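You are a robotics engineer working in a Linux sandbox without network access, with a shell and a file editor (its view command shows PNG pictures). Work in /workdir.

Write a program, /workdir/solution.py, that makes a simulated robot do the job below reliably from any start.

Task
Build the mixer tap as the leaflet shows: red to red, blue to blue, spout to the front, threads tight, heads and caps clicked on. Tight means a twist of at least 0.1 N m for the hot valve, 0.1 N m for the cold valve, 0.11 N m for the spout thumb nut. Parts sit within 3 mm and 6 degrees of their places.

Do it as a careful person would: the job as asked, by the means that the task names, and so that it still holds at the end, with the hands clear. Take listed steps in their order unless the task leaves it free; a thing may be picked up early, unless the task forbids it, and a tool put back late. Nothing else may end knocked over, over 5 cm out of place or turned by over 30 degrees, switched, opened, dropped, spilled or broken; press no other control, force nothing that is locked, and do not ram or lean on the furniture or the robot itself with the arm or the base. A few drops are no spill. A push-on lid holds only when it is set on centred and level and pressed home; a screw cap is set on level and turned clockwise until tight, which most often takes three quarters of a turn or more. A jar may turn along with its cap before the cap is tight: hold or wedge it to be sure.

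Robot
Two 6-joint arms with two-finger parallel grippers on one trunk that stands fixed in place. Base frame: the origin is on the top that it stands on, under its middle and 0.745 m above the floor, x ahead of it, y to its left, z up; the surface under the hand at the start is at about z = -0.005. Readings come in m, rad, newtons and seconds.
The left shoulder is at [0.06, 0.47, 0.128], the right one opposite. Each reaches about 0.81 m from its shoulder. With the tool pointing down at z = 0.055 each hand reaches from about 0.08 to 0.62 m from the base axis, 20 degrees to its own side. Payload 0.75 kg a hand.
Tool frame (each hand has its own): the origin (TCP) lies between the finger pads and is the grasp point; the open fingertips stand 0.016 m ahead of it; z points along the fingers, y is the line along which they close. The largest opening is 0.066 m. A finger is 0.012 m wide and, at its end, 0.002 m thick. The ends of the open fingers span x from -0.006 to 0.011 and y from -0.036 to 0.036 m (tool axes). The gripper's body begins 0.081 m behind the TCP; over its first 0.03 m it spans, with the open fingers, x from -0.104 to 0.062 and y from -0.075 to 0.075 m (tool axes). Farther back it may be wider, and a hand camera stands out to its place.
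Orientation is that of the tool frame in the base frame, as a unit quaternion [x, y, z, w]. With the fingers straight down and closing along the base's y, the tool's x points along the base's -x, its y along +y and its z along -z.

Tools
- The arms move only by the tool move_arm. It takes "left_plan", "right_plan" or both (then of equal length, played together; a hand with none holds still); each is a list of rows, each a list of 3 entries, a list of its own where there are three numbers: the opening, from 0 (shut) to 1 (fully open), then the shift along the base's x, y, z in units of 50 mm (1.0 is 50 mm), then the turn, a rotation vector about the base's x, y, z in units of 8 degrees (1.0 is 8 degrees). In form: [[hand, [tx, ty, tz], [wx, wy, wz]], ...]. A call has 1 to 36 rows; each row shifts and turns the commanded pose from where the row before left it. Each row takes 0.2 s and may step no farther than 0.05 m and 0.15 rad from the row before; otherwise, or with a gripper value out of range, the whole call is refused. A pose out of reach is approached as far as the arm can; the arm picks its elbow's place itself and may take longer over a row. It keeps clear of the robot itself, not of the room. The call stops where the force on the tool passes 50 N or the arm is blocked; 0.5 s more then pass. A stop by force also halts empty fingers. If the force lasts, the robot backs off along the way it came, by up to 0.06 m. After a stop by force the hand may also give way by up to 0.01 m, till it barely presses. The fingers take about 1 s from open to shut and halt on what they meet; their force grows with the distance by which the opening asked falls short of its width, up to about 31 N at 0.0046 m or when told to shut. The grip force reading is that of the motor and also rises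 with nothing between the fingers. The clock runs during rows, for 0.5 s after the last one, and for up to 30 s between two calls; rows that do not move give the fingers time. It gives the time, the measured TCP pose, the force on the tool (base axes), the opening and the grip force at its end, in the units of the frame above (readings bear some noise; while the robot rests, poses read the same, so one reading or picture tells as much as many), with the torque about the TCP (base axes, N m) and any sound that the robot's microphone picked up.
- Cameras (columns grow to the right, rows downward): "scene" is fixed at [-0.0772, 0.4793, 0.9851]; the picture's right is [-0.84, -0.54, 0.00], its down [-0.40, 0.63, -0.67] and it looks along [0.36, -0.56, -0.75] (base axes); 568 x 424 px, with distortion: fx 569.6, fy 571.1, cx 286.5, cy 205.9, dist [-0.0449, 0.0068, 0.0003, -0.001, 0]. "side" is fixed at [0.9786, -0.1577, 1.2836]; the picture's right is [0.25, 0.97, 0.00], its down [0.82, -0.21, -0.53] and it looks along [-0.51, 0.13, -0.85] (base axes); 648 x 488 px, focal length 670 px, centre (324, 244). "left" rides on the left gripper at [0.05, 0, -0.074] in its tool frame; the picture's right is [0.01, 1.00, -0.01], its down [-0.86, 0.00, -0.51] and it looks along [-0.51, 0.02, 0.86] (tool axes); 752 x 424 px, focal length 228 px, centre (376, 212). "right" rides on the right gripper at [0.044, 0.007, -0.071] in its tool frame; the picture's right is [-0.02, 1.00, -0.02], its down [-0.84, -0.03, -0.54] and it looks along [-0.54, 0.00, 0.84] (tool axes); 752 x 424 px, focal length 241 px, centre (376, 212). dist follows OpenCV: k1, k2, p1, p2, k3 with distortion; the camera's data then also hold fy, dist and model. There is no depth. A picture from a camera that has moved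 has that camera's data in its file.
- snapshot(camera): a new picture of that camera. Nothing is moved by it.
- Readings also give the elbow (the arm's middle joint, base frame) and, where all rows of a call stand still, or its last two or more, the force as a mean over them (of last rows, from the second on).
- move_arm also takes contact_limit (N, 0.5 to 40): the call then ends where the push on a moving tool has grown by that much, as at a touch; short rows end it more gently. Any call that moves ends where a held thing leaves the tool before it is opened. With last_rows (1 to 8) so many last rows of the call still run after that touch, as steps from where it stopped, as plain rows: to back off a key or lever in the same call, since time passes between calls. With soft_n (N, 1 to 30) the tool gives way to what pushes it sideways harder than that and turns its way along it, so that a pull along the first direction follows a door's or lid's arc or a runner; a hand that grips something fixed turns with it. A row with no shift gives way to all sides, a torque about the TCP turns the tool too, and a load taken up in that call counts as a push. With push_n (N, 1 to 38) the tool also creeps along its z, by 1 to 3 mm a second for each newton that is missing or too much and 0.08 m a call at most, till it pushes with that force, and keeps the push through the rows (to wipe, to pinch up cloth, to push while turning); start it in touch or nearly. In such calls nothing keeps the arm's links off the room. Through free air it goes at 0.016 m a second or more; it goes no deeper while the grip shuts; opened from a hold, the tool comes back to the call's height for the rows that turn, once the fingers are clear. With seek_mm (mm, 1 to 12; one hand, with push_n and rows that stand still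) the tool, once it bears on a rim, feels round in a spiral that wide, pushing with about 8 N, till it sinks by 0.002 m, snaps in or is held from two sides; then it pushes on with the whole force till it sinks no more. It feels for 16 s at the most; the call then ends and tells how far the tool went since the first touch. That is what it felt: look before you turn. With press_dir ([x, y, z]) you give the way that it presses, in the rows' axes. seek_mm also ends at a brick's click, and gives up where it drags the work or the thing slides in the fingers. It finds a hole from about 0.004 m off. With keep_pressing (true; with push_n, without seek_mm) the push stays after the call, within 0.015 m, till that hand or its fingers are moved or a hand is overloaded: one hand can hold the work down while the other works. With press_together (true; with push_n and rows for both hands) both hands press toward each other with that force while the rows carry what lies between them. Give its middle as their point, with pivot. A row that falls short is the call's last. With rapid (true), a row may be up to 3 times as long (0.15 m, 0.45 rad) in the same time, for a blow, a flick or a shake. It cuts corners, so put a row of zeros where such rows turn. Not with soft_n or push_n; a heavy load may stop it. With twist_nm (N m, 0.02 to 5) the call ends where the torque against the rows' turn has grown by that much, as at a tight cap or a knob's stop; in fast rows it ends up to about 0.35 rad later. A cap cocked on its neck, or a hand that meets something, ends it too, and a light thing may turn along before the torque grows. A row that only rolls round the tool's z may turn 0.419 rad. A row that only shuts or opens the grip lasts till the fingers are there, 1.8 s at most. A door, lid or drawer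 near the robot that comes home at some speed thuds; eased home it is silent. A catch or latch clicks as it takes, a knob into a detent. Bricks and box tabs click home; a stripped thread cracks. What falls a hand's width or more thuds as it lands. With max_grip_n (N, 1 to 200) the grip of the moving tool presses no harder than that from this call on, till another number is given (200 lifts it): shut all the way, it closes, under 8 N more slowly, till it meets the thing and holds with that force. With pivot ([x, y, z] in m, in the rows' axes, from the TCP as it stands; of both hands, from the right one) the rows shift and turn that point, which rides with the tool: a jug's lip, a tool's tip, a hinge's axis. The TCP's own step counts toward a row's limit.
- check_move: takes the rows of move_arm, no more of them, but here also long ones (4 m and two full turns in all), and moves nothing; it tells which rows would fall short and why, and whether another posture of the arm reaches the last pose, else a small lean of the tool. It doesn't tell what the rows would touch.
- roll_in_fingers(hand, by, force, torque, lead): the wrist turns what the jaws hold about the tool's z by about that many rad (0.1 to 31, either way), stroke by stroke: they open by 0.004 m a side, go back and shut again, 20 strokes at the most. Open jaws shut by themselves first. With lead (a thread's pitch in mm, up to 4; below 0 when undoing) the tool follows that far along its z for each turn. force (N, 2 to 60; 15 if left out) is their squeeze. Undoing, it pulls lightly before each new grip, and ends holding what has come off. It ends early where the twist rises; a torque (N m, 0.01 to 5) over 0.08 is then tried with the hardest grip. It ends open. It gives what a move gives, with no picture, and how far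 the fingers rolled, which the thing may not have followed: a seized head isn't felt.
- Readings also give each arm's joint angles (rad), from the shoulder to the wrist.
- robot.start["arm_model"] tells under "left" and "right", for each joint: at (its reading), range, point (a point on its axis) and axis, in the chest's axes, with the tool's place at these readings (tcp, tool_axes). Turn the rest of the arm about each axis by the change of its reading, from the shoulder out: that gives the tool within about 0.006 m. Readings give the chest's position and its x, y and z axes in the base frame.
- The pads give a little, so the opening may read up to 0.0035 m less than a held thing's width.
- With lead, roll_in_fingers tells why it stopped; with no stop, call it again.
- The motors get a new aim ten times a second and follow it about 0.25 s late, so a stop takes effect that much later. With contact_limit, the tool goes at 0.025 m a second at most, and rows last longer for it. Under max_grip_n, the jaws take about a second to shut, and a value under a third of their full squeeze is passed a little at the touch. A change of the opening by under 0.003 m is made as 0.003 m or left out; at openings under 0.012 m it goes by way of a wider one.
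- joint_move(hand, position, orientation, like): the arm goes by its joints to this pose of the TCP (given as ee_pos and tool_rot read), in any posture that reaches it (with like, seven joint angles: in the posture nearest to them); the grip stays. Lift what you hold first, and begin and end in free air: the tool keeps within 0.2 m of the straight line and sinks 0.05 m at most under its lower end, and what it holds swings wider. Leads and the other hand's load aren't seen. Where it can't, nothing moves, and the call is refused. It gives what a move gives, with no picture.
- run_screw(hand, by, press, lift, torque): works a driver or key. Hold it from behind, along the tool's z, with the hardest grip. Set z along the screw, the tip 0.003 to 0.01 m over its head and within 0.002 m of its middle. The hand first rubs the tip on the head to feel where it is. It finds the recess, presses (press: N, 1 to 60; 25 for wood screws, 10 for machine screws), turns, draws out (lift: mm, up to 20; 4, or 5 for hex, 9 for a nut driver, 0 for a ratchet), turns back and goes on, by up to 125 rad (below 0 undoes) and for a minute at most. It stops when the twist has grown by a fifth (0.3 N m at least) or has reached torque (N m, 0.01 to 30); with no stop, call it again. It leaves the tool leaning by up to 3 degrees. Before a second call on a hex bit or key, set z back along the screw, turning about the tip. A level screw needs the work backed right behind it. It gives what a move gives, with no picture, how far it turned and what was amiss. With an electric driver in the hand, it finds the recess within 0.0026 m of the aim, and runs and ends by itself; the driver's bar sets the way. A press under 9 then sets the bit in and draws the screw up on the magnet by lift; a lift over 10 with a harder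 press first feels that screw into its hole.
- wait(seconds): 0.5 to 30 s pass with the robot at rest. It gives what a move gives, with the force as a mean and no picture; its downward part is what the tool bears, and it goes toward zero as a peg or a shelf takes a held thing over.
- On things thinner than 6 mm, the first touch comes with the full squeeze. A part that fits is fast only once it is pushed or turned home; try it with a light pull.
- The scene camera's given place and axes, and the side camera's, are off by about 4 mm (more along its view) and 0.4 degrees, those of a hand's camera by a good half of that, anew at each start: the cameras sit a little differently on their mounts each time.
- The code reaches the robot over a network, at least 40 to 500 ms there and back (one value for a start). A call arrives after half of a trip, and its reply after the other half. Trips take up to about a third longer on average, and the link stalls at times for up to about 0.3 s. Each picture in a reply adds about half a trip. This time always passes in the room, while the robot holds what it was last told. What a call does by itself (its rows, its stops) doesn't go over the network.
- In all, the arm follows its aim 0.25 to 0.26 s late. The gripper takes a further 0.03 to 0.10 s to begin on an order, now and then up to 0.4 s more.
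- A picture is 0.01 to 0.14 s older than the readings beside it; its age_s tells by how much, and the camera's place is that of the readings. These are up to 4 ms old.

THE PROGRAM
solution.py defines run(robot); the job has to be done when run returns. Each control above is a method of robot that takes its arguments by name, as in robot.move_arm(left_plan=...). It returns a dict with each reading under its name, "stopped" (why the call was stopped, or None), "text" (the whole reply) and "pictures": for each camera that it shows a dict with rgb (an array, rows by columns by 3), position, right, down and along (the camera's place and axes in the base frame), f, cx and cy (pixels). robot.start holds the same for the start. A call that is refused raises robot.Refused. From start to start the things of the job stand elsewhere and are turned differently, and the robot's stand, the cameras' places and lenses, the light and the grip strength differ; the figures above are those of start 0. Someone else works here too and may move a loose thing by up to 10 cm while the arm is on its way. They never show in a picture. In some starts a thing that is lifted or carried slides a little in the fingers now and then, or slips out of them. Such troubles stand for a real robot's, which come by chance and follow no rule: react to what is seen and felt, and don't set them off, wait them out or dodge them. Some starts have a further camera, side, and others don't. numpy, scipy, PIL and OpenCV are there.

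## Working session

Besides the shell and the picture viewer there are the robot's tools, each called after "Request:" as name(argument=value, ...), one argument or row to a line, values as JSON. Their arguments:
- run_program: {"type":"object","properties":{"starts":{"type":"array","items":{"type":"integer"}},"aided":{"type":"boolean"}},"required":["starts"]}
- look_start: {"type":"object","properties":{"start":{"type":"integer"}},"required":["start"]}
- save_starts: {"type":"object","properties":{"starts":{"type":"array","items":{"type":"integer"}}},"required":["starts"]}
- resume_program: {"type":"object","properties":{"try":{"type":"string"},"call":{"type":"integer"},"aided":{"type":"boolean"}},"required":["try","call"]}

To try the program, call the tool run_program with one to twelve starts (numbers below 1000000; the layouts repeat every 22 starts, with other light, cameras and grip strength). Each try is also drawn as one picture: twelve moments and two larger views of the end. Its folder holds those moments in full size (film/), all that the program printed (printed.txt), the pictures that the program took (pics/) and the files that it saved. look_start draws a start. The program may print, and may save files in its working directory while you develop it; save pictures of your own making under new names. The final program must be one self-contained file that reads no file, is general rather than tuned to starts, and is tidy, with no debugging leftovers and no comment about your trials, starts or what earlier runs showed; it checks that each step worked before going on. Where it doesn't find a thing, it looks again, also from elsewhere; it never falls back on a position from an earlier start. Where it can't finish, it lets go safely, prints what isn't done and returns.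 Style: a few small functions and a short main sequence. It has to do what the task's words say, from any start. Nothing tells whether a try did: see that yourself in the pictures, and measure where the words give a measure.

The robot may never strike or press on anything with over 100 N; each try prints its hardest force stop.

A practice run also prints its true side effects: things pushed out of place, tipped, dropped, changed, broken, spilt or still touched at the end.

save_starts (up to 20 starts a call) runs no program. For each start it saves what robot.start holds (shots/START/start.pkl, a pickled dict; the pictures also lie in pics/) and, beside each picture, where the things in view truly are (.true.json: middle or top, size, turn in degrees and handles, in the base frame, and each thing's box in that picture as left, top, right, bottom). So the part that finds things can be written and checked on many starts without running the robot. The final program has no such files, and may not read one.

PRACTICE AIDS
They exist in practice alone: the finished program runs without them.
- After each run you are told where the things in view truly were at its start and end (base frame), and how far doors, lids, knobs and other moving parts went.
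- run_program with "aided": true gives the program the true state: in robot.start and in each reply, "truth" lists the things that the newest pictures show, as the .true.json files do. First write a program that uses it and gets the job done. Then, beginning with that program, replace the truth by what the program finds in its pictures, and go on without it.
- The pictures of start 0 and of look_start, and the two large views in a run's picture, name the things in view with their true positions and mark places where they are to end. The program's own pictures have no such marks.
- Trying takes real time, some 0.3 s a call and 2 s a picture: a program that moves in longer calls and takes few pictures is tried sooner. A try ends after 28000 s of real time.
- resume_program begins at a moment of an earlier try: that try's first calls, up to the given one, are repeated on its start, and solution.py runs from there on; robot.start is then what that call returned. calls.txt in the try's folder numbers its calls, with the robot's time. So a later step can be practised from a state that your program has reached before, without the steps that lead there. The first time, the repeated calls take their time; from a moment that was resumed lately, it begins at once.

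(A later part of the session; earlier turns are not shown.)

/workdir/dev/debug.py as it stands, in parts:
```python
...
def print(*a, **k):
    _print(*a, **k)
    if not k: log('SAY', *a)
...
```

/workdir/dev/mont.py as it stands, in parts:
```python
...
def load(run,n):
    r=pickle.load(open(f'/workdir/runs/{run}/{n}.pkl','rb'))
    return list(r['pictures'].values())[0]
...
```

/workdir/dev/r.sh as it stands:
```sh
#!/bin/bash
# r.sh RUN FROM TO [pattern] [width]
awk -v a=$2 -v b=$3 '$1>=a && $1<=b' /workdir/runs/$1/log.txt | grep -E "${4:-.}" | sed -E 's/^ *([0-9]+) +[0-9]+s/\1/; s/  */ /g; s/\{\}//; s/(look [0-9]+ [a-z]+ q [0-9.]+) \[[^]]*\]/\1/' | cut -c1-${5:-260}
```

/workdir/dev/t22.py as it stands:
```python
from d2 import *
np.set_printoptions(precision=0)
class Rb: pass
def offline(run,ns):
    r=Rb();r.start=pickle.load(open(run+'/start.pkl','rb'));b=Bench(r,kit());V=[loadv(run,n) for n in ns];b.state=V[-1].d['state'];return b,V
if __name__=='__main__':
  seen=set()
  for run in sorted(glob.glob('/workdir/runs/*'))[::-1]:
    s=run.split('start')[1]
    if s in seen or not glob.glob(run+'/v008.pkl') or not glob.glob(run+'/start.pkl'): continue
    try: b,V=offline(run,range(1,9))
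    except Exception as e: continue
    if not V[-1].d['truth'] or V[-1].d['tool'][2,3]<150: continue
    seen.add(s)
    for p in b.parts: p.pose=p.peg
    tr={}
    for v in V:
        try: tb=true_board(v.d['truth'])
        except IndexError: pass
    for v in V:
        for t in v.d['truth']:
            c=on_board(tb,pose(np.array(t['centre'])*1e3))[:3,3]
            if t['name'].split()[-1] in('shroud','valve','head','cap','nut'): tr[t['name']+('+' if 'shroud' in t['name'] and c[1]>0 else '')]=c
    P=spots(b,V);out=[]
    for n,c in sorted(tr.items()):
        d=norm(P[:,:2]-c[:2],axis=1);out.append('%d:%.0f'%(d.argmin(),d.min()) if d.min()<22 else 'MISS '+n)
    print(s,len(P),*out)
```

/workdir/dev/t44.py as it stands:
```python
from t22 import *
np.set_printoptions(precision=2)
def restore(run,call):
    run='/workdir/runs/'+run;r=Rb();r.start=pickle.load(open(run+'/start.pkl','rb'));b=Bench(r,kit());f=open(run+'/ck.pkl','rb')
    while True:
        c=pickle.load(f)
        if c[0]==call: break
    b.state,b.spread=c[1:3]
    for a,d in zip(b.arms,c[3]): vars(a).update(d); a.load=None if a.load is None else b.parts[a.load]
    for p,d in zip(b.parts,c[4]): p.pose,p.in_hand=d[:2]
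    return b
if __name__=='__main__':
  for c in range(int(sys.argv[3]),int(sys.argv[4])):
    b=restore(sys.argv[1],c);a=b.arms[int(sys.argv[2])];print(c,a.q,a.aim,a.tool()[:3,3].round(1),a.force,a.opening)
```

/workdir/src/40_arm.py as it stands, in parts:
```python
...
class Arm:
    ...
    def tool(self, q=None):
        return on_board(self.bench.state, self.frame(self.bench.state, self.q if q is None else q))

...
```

View /workdir/v/a.png

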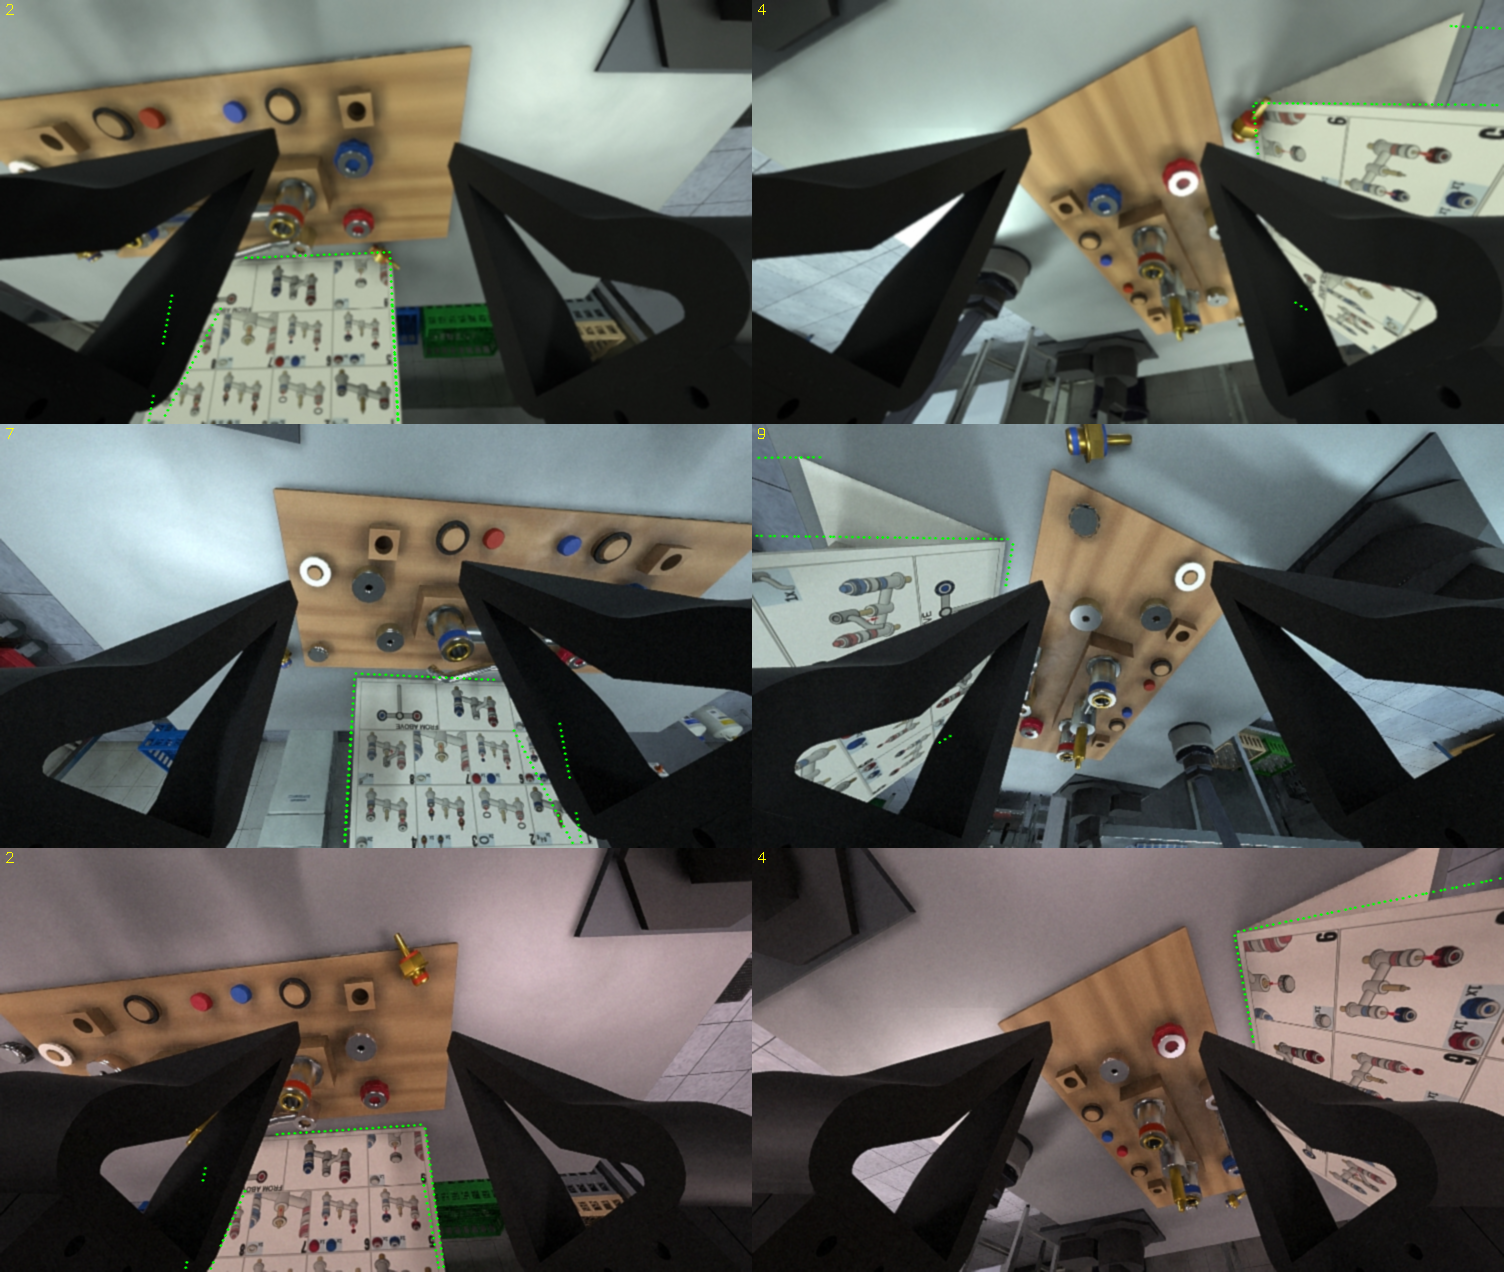

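```bash
cd /workdir/dev && grep -h "max_grip_n': 8" ../runs/04[345]*/log.txt | awk '{for(i=1;i<=NF;i++) if($i=="->") printf "%.1f\n", $(i+1)/$NF}' | sort -n | uniq -c | awk '{printf "%s×%s ", $2,$1}'; echo; for w in seal valve head cap nut; do echo -n "$w: "; grep -h "PRESS.* $w" ../runs/04[345]*/log.txt | awk '{print $6}' | sort -n | tr '\n' ' '; echo; done; grep -h "sight.*seal" ../runs/04[45]*/log.txt | grep -E "sight \[-?[0-9]\.[0-9] " | sed -E 's/.*-> \[([^ ]+) ([^ ]+) ([^ ]+) lean ([^ ]+).* q ([^ ]+) (...).*/\1,\2,\3 L\4 q\5;/' | tr '\n' ' '; echo; ./r.sh 045_start25 240 480 "PLAN|sink|FEEL|TRUE|SAY|PRESS|!|grip 0|sight" 190 | head -40
```

```text
37.5×6 37.6×6 37.7×5 37.8×13 37.9×14 38.0×19 38.1×4 38.2×5 38.3×1 43.1×1 
seal: -0.8 -0.6 -0.5 -0.5 -0.5 -0.2 -0.2 -0.2 -0.2 -0.1 -0.1 -0.0 -0.0 -0.0 -0.0 0.0 0.0 0.0 0.1 0.1 0.1 0.2 0.2 0.3 0.3 0.4 0.4 0.4 0.5 0.5 0.6 0.6 0.8 1.0 1.3 1.8 3.1 
valve: 0.4 0.7 0.8 0.9 1.0 1.0 1.0 1.1 1.1 1.1 1.2 1.2 1.2 1.2 1.2 1.3 1.3 1.3 1.3 1.5 1.6 1.7 1.8 1.8 1.8 1.8 1.9 1.9 1.9 2.1 2.5 
head: -0.3 -0.3 -0.2 0.1 0.1 0.1 0.1 0.2 0.3 0.3 0.3 0.3 0.3 0.4 0.4 0.5 0.6 0.6 0.6 0.7 0.8 0.8 0.9 1.0 1.1 1.1 1.3 1.5 1.8 14.6 
cap: -1.3 -0.7 -0.6 -0.6 -0.6 -0.6 -0.6 -0.5 -0.4 -0.4 -0.3 -0.3 -0.3 -0.2 -0.2 -0.2 -0.1 0.1 0.1 0.1 0.2 0.2 0.3 0.3 0.5 0.6 0.6 0.8 
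nut: -0.5 -0.3 -0.3 -0.2 -0.2 -0.0 0.4 0.4 0.6 0.7 0.8 
1.9,87.6,100.6 L3.1 q0.52; 0.2,-90.4,98.1 L1.9 q0.84; -0.5,91.4,98.4 L2.9 q0.75; -0.1,-91.0,97.4 L4.6 q0.79; -0.4,89.1,96.7 L2.6 q0.70; -0.2,-90.5,98.8 L2.7 q0.74; 0.5,90.5,97.1 L3.6 q0.75; -0.7,-89.8,97.7 L2.5 q0.62; -0.8,91.5,98.2 L1.5 q0.72; 0.1,-90.0,98.8 L1.3 q0.82; -2.0,86.5,98.5 L4.0 q0.76; -0.0,90.2,96.7 L4.1 q0.84; -1.2,-89.8,97.7 L0.9 q0.84; -0.2,90.2,97.9 L0.3 q0.93; -0.7,-90.2,98.6 L1.2 q0.65; 0.9,90.5,98.8 L3.7 q0.54; -1.6,-91.1,101.3 L2.7 q0.53; -1.0,89.9,98.5 L0.3 q0.56; -0.4,-89.3,97.7 L1.5 q0.86; -0.1,89.2,96.8 L1.1 q0.89; 0.6,-90.1,97.6 L2.7 q0.73; 0.2,90.1,98.0 L4.0 q0.68; -0.0,-90.3,97.5 L0.9 q0.80; 0.3,89.4,97.2 L3.7 q0.73;  224   285s   sight [0.3 -89.8 100.9 lean 0.7 to -122] -> none q 0.42 cold seal 
250 PRESS cold seal -0.0 F 23 
250 PLAN hot valve [-173.6 201.1 4.2 lean 89.6 to 36] cost 3.2 left hand [22.6 0.0 1.6 lean 80.0 to 180] q [-1.1 0.2 2. -0.2 0.9 1.7] to [0.0 90.0 88.4 lean 0.0 to 0] 1.4s
256 sight [-173.6 201.1 4.2 lean 89.6 to 36] -> [-174.4 201.0 5.1 lean 91.0 to 35] q 0.61 hot valve
258 sight [-174.4 201.0 5.1 lean 91.0 to 35] -> [-174.1 201.8 6.4 lean 91.1 to 35] q 0.56 hot valve
270 grip 0.0 {'max_grip_n': 200} -> 27.6 33.4 tool [-155.7 214.4 0.3] scale 0.956
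287 sink -0.2 0.3 9.7 | 0.2 -0.0 4.6 | 0.2 -0.2 0.4
291 sight [0.2 89.8 88.8 lean 0.2 to 108] -> [0.2 90.6 88.8 lean 0.3 to -83] q 0.63 hot valve
291 TRUE hot valve [ -0.5 89.3 117. ] foot 86.7 tilt 0 yaw 21
314 grip 0.0 {'max_grip_n': 200} -> 27.2 32.9 tool [ -0.6 89. 110.2] scale 0.956
338 grip 0.0 {'max_grip_n': 200} -> 24.1 33.2 tool [ 0.4 89.4 112.8] scale 0.956
364 grip 0.0 {'max_grip_n': 200} -> 24.1 32.9 tool [ 0.2 88.9 105.6] scale 0.956
388 grip 0.0 {'max_grip_n': 200} -> 24.1 33.5 tool [ 0.3 90.3 111.5] scale 0.956
411 grip 0.0 {'max_grip_n': 200} -> 6.4 32.8 tool [ -0.6 90.8 118.9] scale 0.956
411 SAY hot valve: it is not on its thread
418 sight [0.2 90.6 88.8 lean 0.3 to -83] -> [-0.3 89.8 85.6 lean 0.3 to 58] q 0.61 hot valve
440 grip 0.0 {'max_grip_n': 200} -> 25.5 32.7 tool [ 0.7 90.3 108.5] scale 0.956
450 grip 0.0 {'max_grip_n': 200} -> 21.7 33.3 tool [ 0.4 89.5 114.2] scale 0.956
450 SAY hot valve: it is not on its thread
457 sight [-0.3 89.8 85.6 lean 0.3 to 58] -> [-0.2 89.8 84.5 lean 0.7 to 40] q 0.61 hot valve
478 grip 0.0 {'max_grip_n': 200} -> 25.4 32.8 tool [ 0.3 89.1 109.5] scale 0.956
```

```bash
cd /workdir/dev && ./r.sh 045_start25 325 452 "creep|look|grip" 250 | head -30; python t44.py 045_start25 0 394 412;  ./r.sh 045_start25 900 1500 "PLAN.*cap|sink|FEEL|TRUE.*cap|SAY" 130 | head -40
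```

```text
331 grip 46.5  -> 46.1 0.1 tool [ 2.7 89.9 106.9] scale 0.956
334 look 50 left q 0.72 tool [ -0.1 89.8 113.4]
336 creep -0.1 -0.2 4.0 | 0.1 -0.3 1.4 | 0.1 -0.1 0.5
338 grip 0.0 {'max_grip_n': 200} -> 24.1 33.2 tool [ 0.4 89.4 112.8] scale 0.956
355 grip 46.5  -> 46.1 0.0 tool [ 0.1 90.6 115.5] scale 0.956
358 look 51 left q 0.74 tool [ 1.6 91.8 111.8]
362 creep 1.6 1.8 2.9 | 0.7 -0.1 4.7 | 0.5 -1.2 4.8 | 0.5 -1.2 -2.2 | -0.3 -0.4 -4.2
364 grip 0.0 {'max_grip_n': 200} -> 24.1 32.9 tool [ 0.2 88.9 105.6] scale 0.956
381 grip 46.5  -> 46.1 0.2 tool [ 1. 88.8 104.9] scale 0.956
384 look 52 left q 0.72 tool [ -0.6 87.7 114.5]
386 creep -0.6 -2.3 6.1 | 0.1 0.2 2.0 | 0.2 0.1 0.1
388 grip 0.0 {'max_grip_n': 200} -> 24.1 33.5 tool [ 0.3 90.3 111.5] scale 0.956
405 grip 46.5  -> 47.1 0.0 tool [ 1. 90.8 110.6] scale 0.956
408 look 53 left q 0.69 tool [ -1.6 91.7 110.8]
409 creep -1.6 1.7 2.9 | -0.6 0.4 9.3
411 grip 0.0 {'max_grip_n': 200} -> 6.4 32.8 tool [ -0.6 90.8 118.9] scale 0.956
414 grip 22.4  -> 22.4 0.2 tool [ -0.7 91.4 116.9] scale 0.956
417 grip 66.0  -> 66.0 0.0 tool [ -1.4 93.7 148.8] scale 0.956
418 look 54 left q 0.74 tool [ -1.6 93.8 149. ]
421 look 55 left q 0.76 tool [ 0.7 91.7 138.2]
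423 look 56 left q 0.74 tool [ -1.3 90.8 120.6]
426 creep -1.3 0.8 5.7 | -0.6 -0.2 2.9 | -0.2 -0.7 0.6 | -0.8 0.2 -2.8
434 look 57 left q 0.74 tool [ -0.7 89.7 122.3]
438 creep -0.7 -0.3 12.4 | 0.5 -0.6 9.7 | -0.4 0.7 4.8 | -0.5 1.1 -1.6 | -0.5 0.8 -0.1
440 grip 0.0 {'max_grip_n': 200} -> 25.5 32.7 tool [ 0.7 90.3 108.5] scale 0.956
443 grip 46.5  -> 46.9 0.0 tool [ -0.2 86.5 109.3] scale 0.956
446 look 58 left q 0.71 tool [ -0.3 90.6 114.1]
448 creep -0.3 0.6 4.7 | -1.3 1.1 0.0 | -0.3 -0.1 6.4
450 grip 0.0 {'max_grip_n': 200} -> 21.7 33.3 tool [ 0.4 89.5 114.2] scale 0.956
394 [-1.06  0.73  0.78  0.05  1.6  -0.47] [-1.06  0.69  0.79  0.06  1.59 -0.46] [  0.8  88.9 111. ] [-0.9  1.8 -0.3] 24.1
395 [-1.06  0.73  0.78  0.05  1.6  -0.19] [-1.06  0.69  0.79  0.06  1.59 -0.18] [  0.8  88.6 110.9] [ 1.3 -2.9 -0.1] 24.1
396 [-1.06  0.73  0.78  0.05  1.61  0.09] [-1.06  0.69  0.79  0.06  1.59  0.1 ] [  0.1  88.5 111.1] [-7.  11.8 -2.7] 24.1
397 [-1.06  0.73  0.78  0.06  1.6   0.37] [-1.06  0.69  0.79  0.06  1.59  0.38] [  0.2  88.4 110.9] [ 3.1 -6.8  2.3] 24.1
398 [-1.06  0.73  0.78  0.06  1.6   0.65] [-1.06  0.69  0.79  0.06  1.59  0.66] [ -0.2  88.3 110.8] [ 3.5 -6.2  1.3] 24.1
399 [-1.07  0.73  0.78  0.06  1.6   0.93] [-1.06  0.69  0.79  0.06  1.59  0.94] [ -0.4  88.2 110.6] [ 2.9 -5.8  2.1] 24.1
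400 [-1.07  0.73  0.78  0.06  1.6   1.21] [-1.06  0.69  0.79  0.06  1.59  1.22] [ -0.6  88.3 110.6] [ 0.1 -0.2 -0.2] 24.1
401 [-1.07  0.72  0.78  0.06  1.6   1.49] [-1.06  0.69  0.79  0.06  1.59  1.5 ] [ -0.8  88.7 110.5] [-6.   9.9 -2.7] 24.1
402 [-1.07  0.72  0.78  0.06  1.61  1.77] [-1.06  0.69  0.79  0.06  1.59  1.78] [ -0.8  89.3 110.6] [-4.3  5.7  0.7] 24.1
403 [-1.06  0.73  0.78  0.06  1.6   2.03] [-1.06  0.69  0.79  0.06  1.59  2.06] [  1.2  90.  110.7] [-1.9  1.7 -0.1] 25.0
404 [-1.06  0.73  0.78  0.06  1.6   2.03] [-1.06  0.69  0.79  0.06  1.59  2.04] [  1.1  90.1 110.7] [-2.3  1.4 -0.4] 25.0
405 [-1.06  0.73  0.78  0.06  1.61  2.03] [-1.06  0.69  0.79  0.06  1.59  2.04] [  1.   90.8 110.6] [-2.3  4.6 -2.9] 47.1
406 [-1.06  0.73  0.75  0.05  1.63 -2.14] [-1.07  0.7   0.75  0.05  1.63 -2.15] [  0.9  89.  117.2] [ 5.4 -8.3  2.2] 47.1
407 [-1.06  0.73  0.77  0.05  1.63 -2.14] [-1.07  0.7   0.77  0.06  1.62 -2.15] [ -1.3  91.9 110.7] [  6.2 -10.4   3.4] 47.1
408 [-1.06  0.73  0.77  0.05  1.63 -2.14] [-1.07  0.7   0.77  0.06  1.62 -2.15] [ -1.6  91.7 110.8] [  6.2 -10.4   3.4] 47.1
409 [-1.06  0.73  0.75  0.05  1.64 -2.14] [-1.07  0.72  0.74  0.06  1.64 -2.14] [ -0.6  90.4 117.2] [-7.3 12.6 -3.6] 47.1
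410 [-1.06  0.73  0.74  0.05  1.65 -2.14] [-1.06  0.71  0.74  0.06  1.64 -2.14] [ -1.2  91.  119. ] [-7.1 12.  -2.7] 47.1
411 [-1.06  0.73  0.74  0.06  1.65 -2.14] [-1.06  0.71  0.74  0.06  1.64 -2.14] [ -0.6  90.8 118.9] [-2.   6.2 -0.1] 6.4
924 sink 0.1 -0.1 17.2 | -0.5 -0.5 16.4 | -0.6 -0.4 16.4
944 FEEL True 20 [-1.5 -1. -4.3]
949 sink 0.0 0.0 12.1 | -0.3 0.6 8.8 | -0.1 0.8 7.5 | 0.5 0.7 1.5 | 0.5 0.6 1.0 | 0.5 0.7 0.4
971 PLAN hot cap [-98.1 16.9 -0.6 lean 0.0 to -72] cost 2.4 right hand [1.3 0.0 -6.3 lean 20.0 to 180] q [ 1.3 0.6 1.3 -0.2 1.5 -0
999 sink 0.2 -0.2 4.0 | 0.1 0.2 3.9 | 0.1 0.5 3.9
1031 FEEL False 32 [ 1. -0.2 -0. ]
1049 sink -0.2 -0.2 3.7 | 0.0 0.5 3.6 | 0.2 0.7 3.5
1081 FEEL False 32 [1. 0.5 0.2]
1098 sink -0.1 -0.2 4.5 | -0.1 -0.1 3.5 | -0.3 0.1 3.4
1130 FEEL False 32 [2.1 0.2 0.2]
1131 TRUE hot cap [ 1. 90.4 162.9] foot 155.6 tilt 0 yaw 106
1131 SAY hot cap: it does not go in
1148 sink 0.5 1.2 10.7 | 0.5 1.3 10.7 | 0.5 1.4 10.5
1162 sink -0.2 2.0 5.0 | -0.1 2.1 5.0 | -0.1 2.1 5.0
1166 PLAN hot cap [-220.2 63.5 -7.0 lean 1.5 to 31] cost 2.3 right hand [1.3 0.0 -6.3 lean 20.0 to 180] q [1.4 0.8 1. 0.1 1.7 0.1]
1202 sink 0.5 -0.2 5.4 | 0.6 -0.0 5.3 | 0.7 0.1 5.2
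1234 FEEL False 32 [ 0.7 0.6 -0.1]
1258 sink 0.3 -0.1 5.5 | 0.5 -0.0 5.4 | 0.6 0.6 5.3
1290 FEEL False 32 [ 0.6 0.4 -0.2]
1305 sink 0.0 0.3 5.2 | -0.0 0.2 5.1 | 0.1 0.1 5.0
1337 FEEL False 32 [1.3 0.5 0.3]
1338 TRUE hot cap [ 1.2 88.3 160.8] foot 153.5 tilt 1 yaw -15
1338 SAY hot cap: it does not go in
1357 sink -0.3 0.6 11.3 | -0.2 1.5 8.5 | -0.1 2.0 6.4 | -0.1 2.1 6.4
1361 PLAN hot cap [-220.8 71.5 -5.7 lean 1.4 to -95] cost 2.3 right hand [-4.4 0.0 -6.8 lean 10.0 to 0] q [ 1.4 0.5 1.6 0.1 0.9 -0
1395 sink 0.1 -0.5 3.8 | 0.1 -0.6 -0.7
1399 TRUE hot cap [ 1.1 89.3 157.7] foot 150.3 tilt 0 yaw 179
1420 PLAN cold cap [-103.3 -53.7 -0.5 lean 0.0 to 84] cost 1.3 right hand [-2.5 0.0 -7.0 lean 0.0 to 180] q [ 1.1 0.3 1.9 0. 1. -0
1454 sink 0.1 0.4 5.0 | 0.6 1.4 2.9 | 0.3 0.6 -0.0
1458 TRUE cold cap [ 0. -90.3 157.7] foot 150.3 tilt 1 yaw 52
```

```bash
cd /workdir/dev && cat > t46.py <<'E'
import numpy as np,glob,sys
np.set_printoptions(precision=0,suppress=True,linewidth=200)
for run in sorted(glob.glob('/workdir/runs/'+sys.argv[1]+'*')):
    K=np.loadtxt(run+'/k.txt');out=[]
    for s in (1,-1):
        k=K[K[:,0]==s];q,a=k[:,1:7],k[:,7:13];dq=np.diff(q,axis=0);e=(q-a)[1:]*1e3;small=np.abs(dq).max(1)<0.1
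        for j in (0,1,2,4):
            up=e[small&(dq[:,j]>0.003),j];dn=e[small&(dq[:,j]<-0.003),j]
            out.append('%3.0f±%-2.0f'%((np.median(dn)+np.median(up))/2,(np.median(dn)-np.median(up))/2))
        out.append('|')
    print(run[-11:],*out)
E
python t46.py '04[345]'; cat > t47.py <<'E'
from t44 import *
np.set_printoptions(precision=0)
run='/workdir/runs/'+sys.argv[1];f=open(run+'/ck.pkl','rb');b=restore(sys.argv[1],int(sys.argv[3]))
while True:
    c=pickle.load(f)
    if c[0]>=int(sys.argv[4]): break
    if c[0]>=int(sys.argv[3]):
        d=c[3][int(sys.argv[2])];b.state=c[1];print(c[0],'q',d['q'][[1,2,4]]*1e3,'q-aim',(d['q']-d['aim'])[[1,2,4]]*1e3,'sag',d['sag'][[1,2,4]]*1e3,'z %.1f'%b.arms[int(sys.argv[2])].tool(d['q'])[2,3],d['force'])
E
python t47.py 045_start25 1 988 1003; python t47.py 045_start25 1 1140 1150;python t47.py 045_start25 0 404 411
```

```text
043_start11  -1±5   10±4    9±8    0±3  |   1±7    6±1    9±9    1±2  |
043_start12   1±7   17±10   4±7    5±1  |   0±5   11±5    8±10   2±2  |
043_start13  -0±5   14±7    8±7    2±2  |  -0±5   10±5    7±7    2±1  |
043_start14   1±5   12±4    7±8    2±2  |   0±4   12±5    9±8    1±0  |
043_start16   0±3   18±10   8±8    2±3  |  -0±5   12±7    8±7    1±1  |
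/043_start8   3±1    7±2    4±4    2±-0 |  -0±4   18±11   8±7    2±0  |
044_start11  -0±5   12±4    6±6    3±1  |   0±5    9±5    9±8    0±2  |
044_start13   0±6   10±2    7±8    2±1  |   0±5   18±11   3±4    4±0  |
044_start16   0±3   21±13   7±8    2±2  |   1±5   14±7    9±7    1±2  |
044_start19   0±6   14±7    8±9    2±2  |   1±6   14±7    7±8    2±1  |
044_start20   1±4    9±1    7±11   3±3  |  -1±6   -4±-11   8±9    3±3  |
/044_start8   0±3   10±1    7±7    2±2  |  -0±4   17±10   8±8    2±1  |
045_start20   1±4   13±5    5±8    4±-0 |  -0±4    8±0    7±6    2±0  |
045_start22   0±5    7±-2  11±11   0±4  |   1±5   17±10   8±9    2±1  |
045_start24  -0±6   15±7   11±9    2±0  |  -1±3   15±9   10±6    0±1  |
045_start25   0±5   13±5    7±6    2±1  |  -0±3   14±8    6±6    3±0  |
045_start26   1±5    9±2    6±8    3±1  |  -0±3    8±1    7±8    3±1  |
045_start27   0±5   18±11   7±9    1±2  |   0±4   15±9   10±9    2±0  |
988 q [ 570.  859. 1564.] q-aim [39. -1.  7.] sag [21.  8.  0.] z 183.3 [ 9. 12.  2.]
989 q [ 562.  864. 1563.] q-aim [40. -4.  8.] sag [27.  5.  4.] z 186.0 [11. 12.  3.]
990 q [ 562.  866. 1561.] q-aim [40. -1.  6.] sag [27.  5.  4.] z 188.1 [11. 12.  3.]
991 q [ 543.  959. 1487.] q-aim [33. 11. -3.] sag [25. 13. -2.] z 169.1 [10. 12.  4.]
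992 q [ 543.  971. 1473.] q-aim [33.  8. -2.] sag [25. 15. -4.] z 165.0 [ 8. 12.  3.]
993 q [ 540.  983. 1464.] q-aim [33.  9. -1.] sag [24. 16. -3.] z 162.8 [ 9. 12.  2.]
994 q [ 538.  987. 1461.] q-aim [31. 13. -4.] sag [24. 16. -3.] z 163.1 [ 9. 12.  2.]
995 q [ 538.  990. 1453.] q-aim [30.  2.  3.] sag [24.  9.  0.] z 162.3 [8. 9. 4.]
996 q [ 538. 1005. 1441.] q-aim [33.  4.  0.] sag [24. 11. -2.] z 157.4 [ 8. 11.  3.]
997 q [ 535. 1011. 1436.] q-aim [30.  9. -4.] sag [21. 16. -6.] z 157.4 [10. 13.  3.]
998 q [ 531. 1019. 1427.] q-aim [27.  3.  0.] sag [21. 16. -6.] z 157.3 [ 9. 10.  4.]
999 q [ 529. 1023. 1422.] q-aim [26. -7.  7.] sag [21. 16. -6.] z 157.3 [ 8. 10.  6.]
1000 q [ 527. 1029. 1414.] q-aim [17.  5.  1.] sag [21. 16. -6.] z 156.9 [7. 8. 8.]
1001 q [ 527. 1028. 1418.] q-aim [10.  3.  5.] sag [21. 16. -6.] z 156.9 [-6. -9. -0.]
1002 q [ 527. 1028. 1418.] q-aim [13.  1.  6.] sag [21. 16. -6.] z 156.9 [-1. -2.  2.]
1140 q [ 818. 1026. 1687.] q-aim [ 5. 22. -6.] sag [14. 15. -3.] z 0.2 [ -2. -12.   0.]
1141 q [ 826. 1012. 1692.] q-aim [ 4. 14.  2.] sag [13.  7.  4.] z -0.4 [-2. -6.  4.]
1142 q [ 824. 1014. 1689.] q-aim [10. -5. 14.] sag [12.  2. 12.] z -0.4 [ 2.  9. 10.]
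1143 q [ 817. 1026. 1677.] q-aim [ 2. -4. 13.] sag [-1.  3. 10.] z -0.5 [ 1.  8. 13.]
1144 q [ 817. 1027. 1677.] q-aim [ 2. -3. 12.] sag [-1.  3. 10.] z 0.3 [ 1.  8. 13.]
1145 q [ 810. 1038. 1665.] q-aim [-6. -2. 11.] sag [-1.  5.  9.] z 0.3 [ 2.  7. 14.]
1146 q [ 806. 1045. 1657.] q-aim [-11.  -5.  14.] sag [-1.  2. 12.] z 0.3 [ 2.  7. 17.]
1147 q [ 806. 1045. 1656.] q-aim [-15. -11.  24.] sag [-1.  2. 12.] z 0.3 [ 1.  1. 20.]
1148 q [ 805. 1047. 1654.] q-aim [-20. -15.  31.] sag [-1.  2. 12.] z 0.1 [ 1.  0. 23.]
1149 q [ 817. 1017. 1691.] q-aim [13.  6.  4.] sag [-1.  2. 12.] z 3.4 [ -2. -14.   1.]
404 q [ 725.  780. 1604.] q-aim [ 35. -10.  11.] sag [ 35. -10.  11.] z 110.7 [-2.  1. -0.]
405 q [ 726.  779. 1607.] q-aim [ 35. -10.  14.] sag [ 35. -10.  11.] z 110.6 [-2.  5. -3.]
406 q [ 731.  748. 1629.] q-aim [26. -2.  2.] sag [35. -9.  7.] z 117.2 [ 5. -8.  2.]
407 q [ 731.  769. 1626.] q-aim [28. -1.  1.] sag [34. -0.  5.] z 110.7 [  6. -10.   3.]
408 q [ 730.  770. 1627.] q-aim [28.  0.  2.] sag [34. -0.  5.] z 110.8 [  6. -10.   3.]
409 q [ 730.  749. 1638.] q-aim [11. 13. -4.] sag [20.  6. -2.] z 117.2 [-7. 13. -4.]
410 q [ 730.  744. 1646.] q-aim [20.  1.  7.] sag [20.  6. -2.] z 119.0 [-7. 12. -3.]
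```

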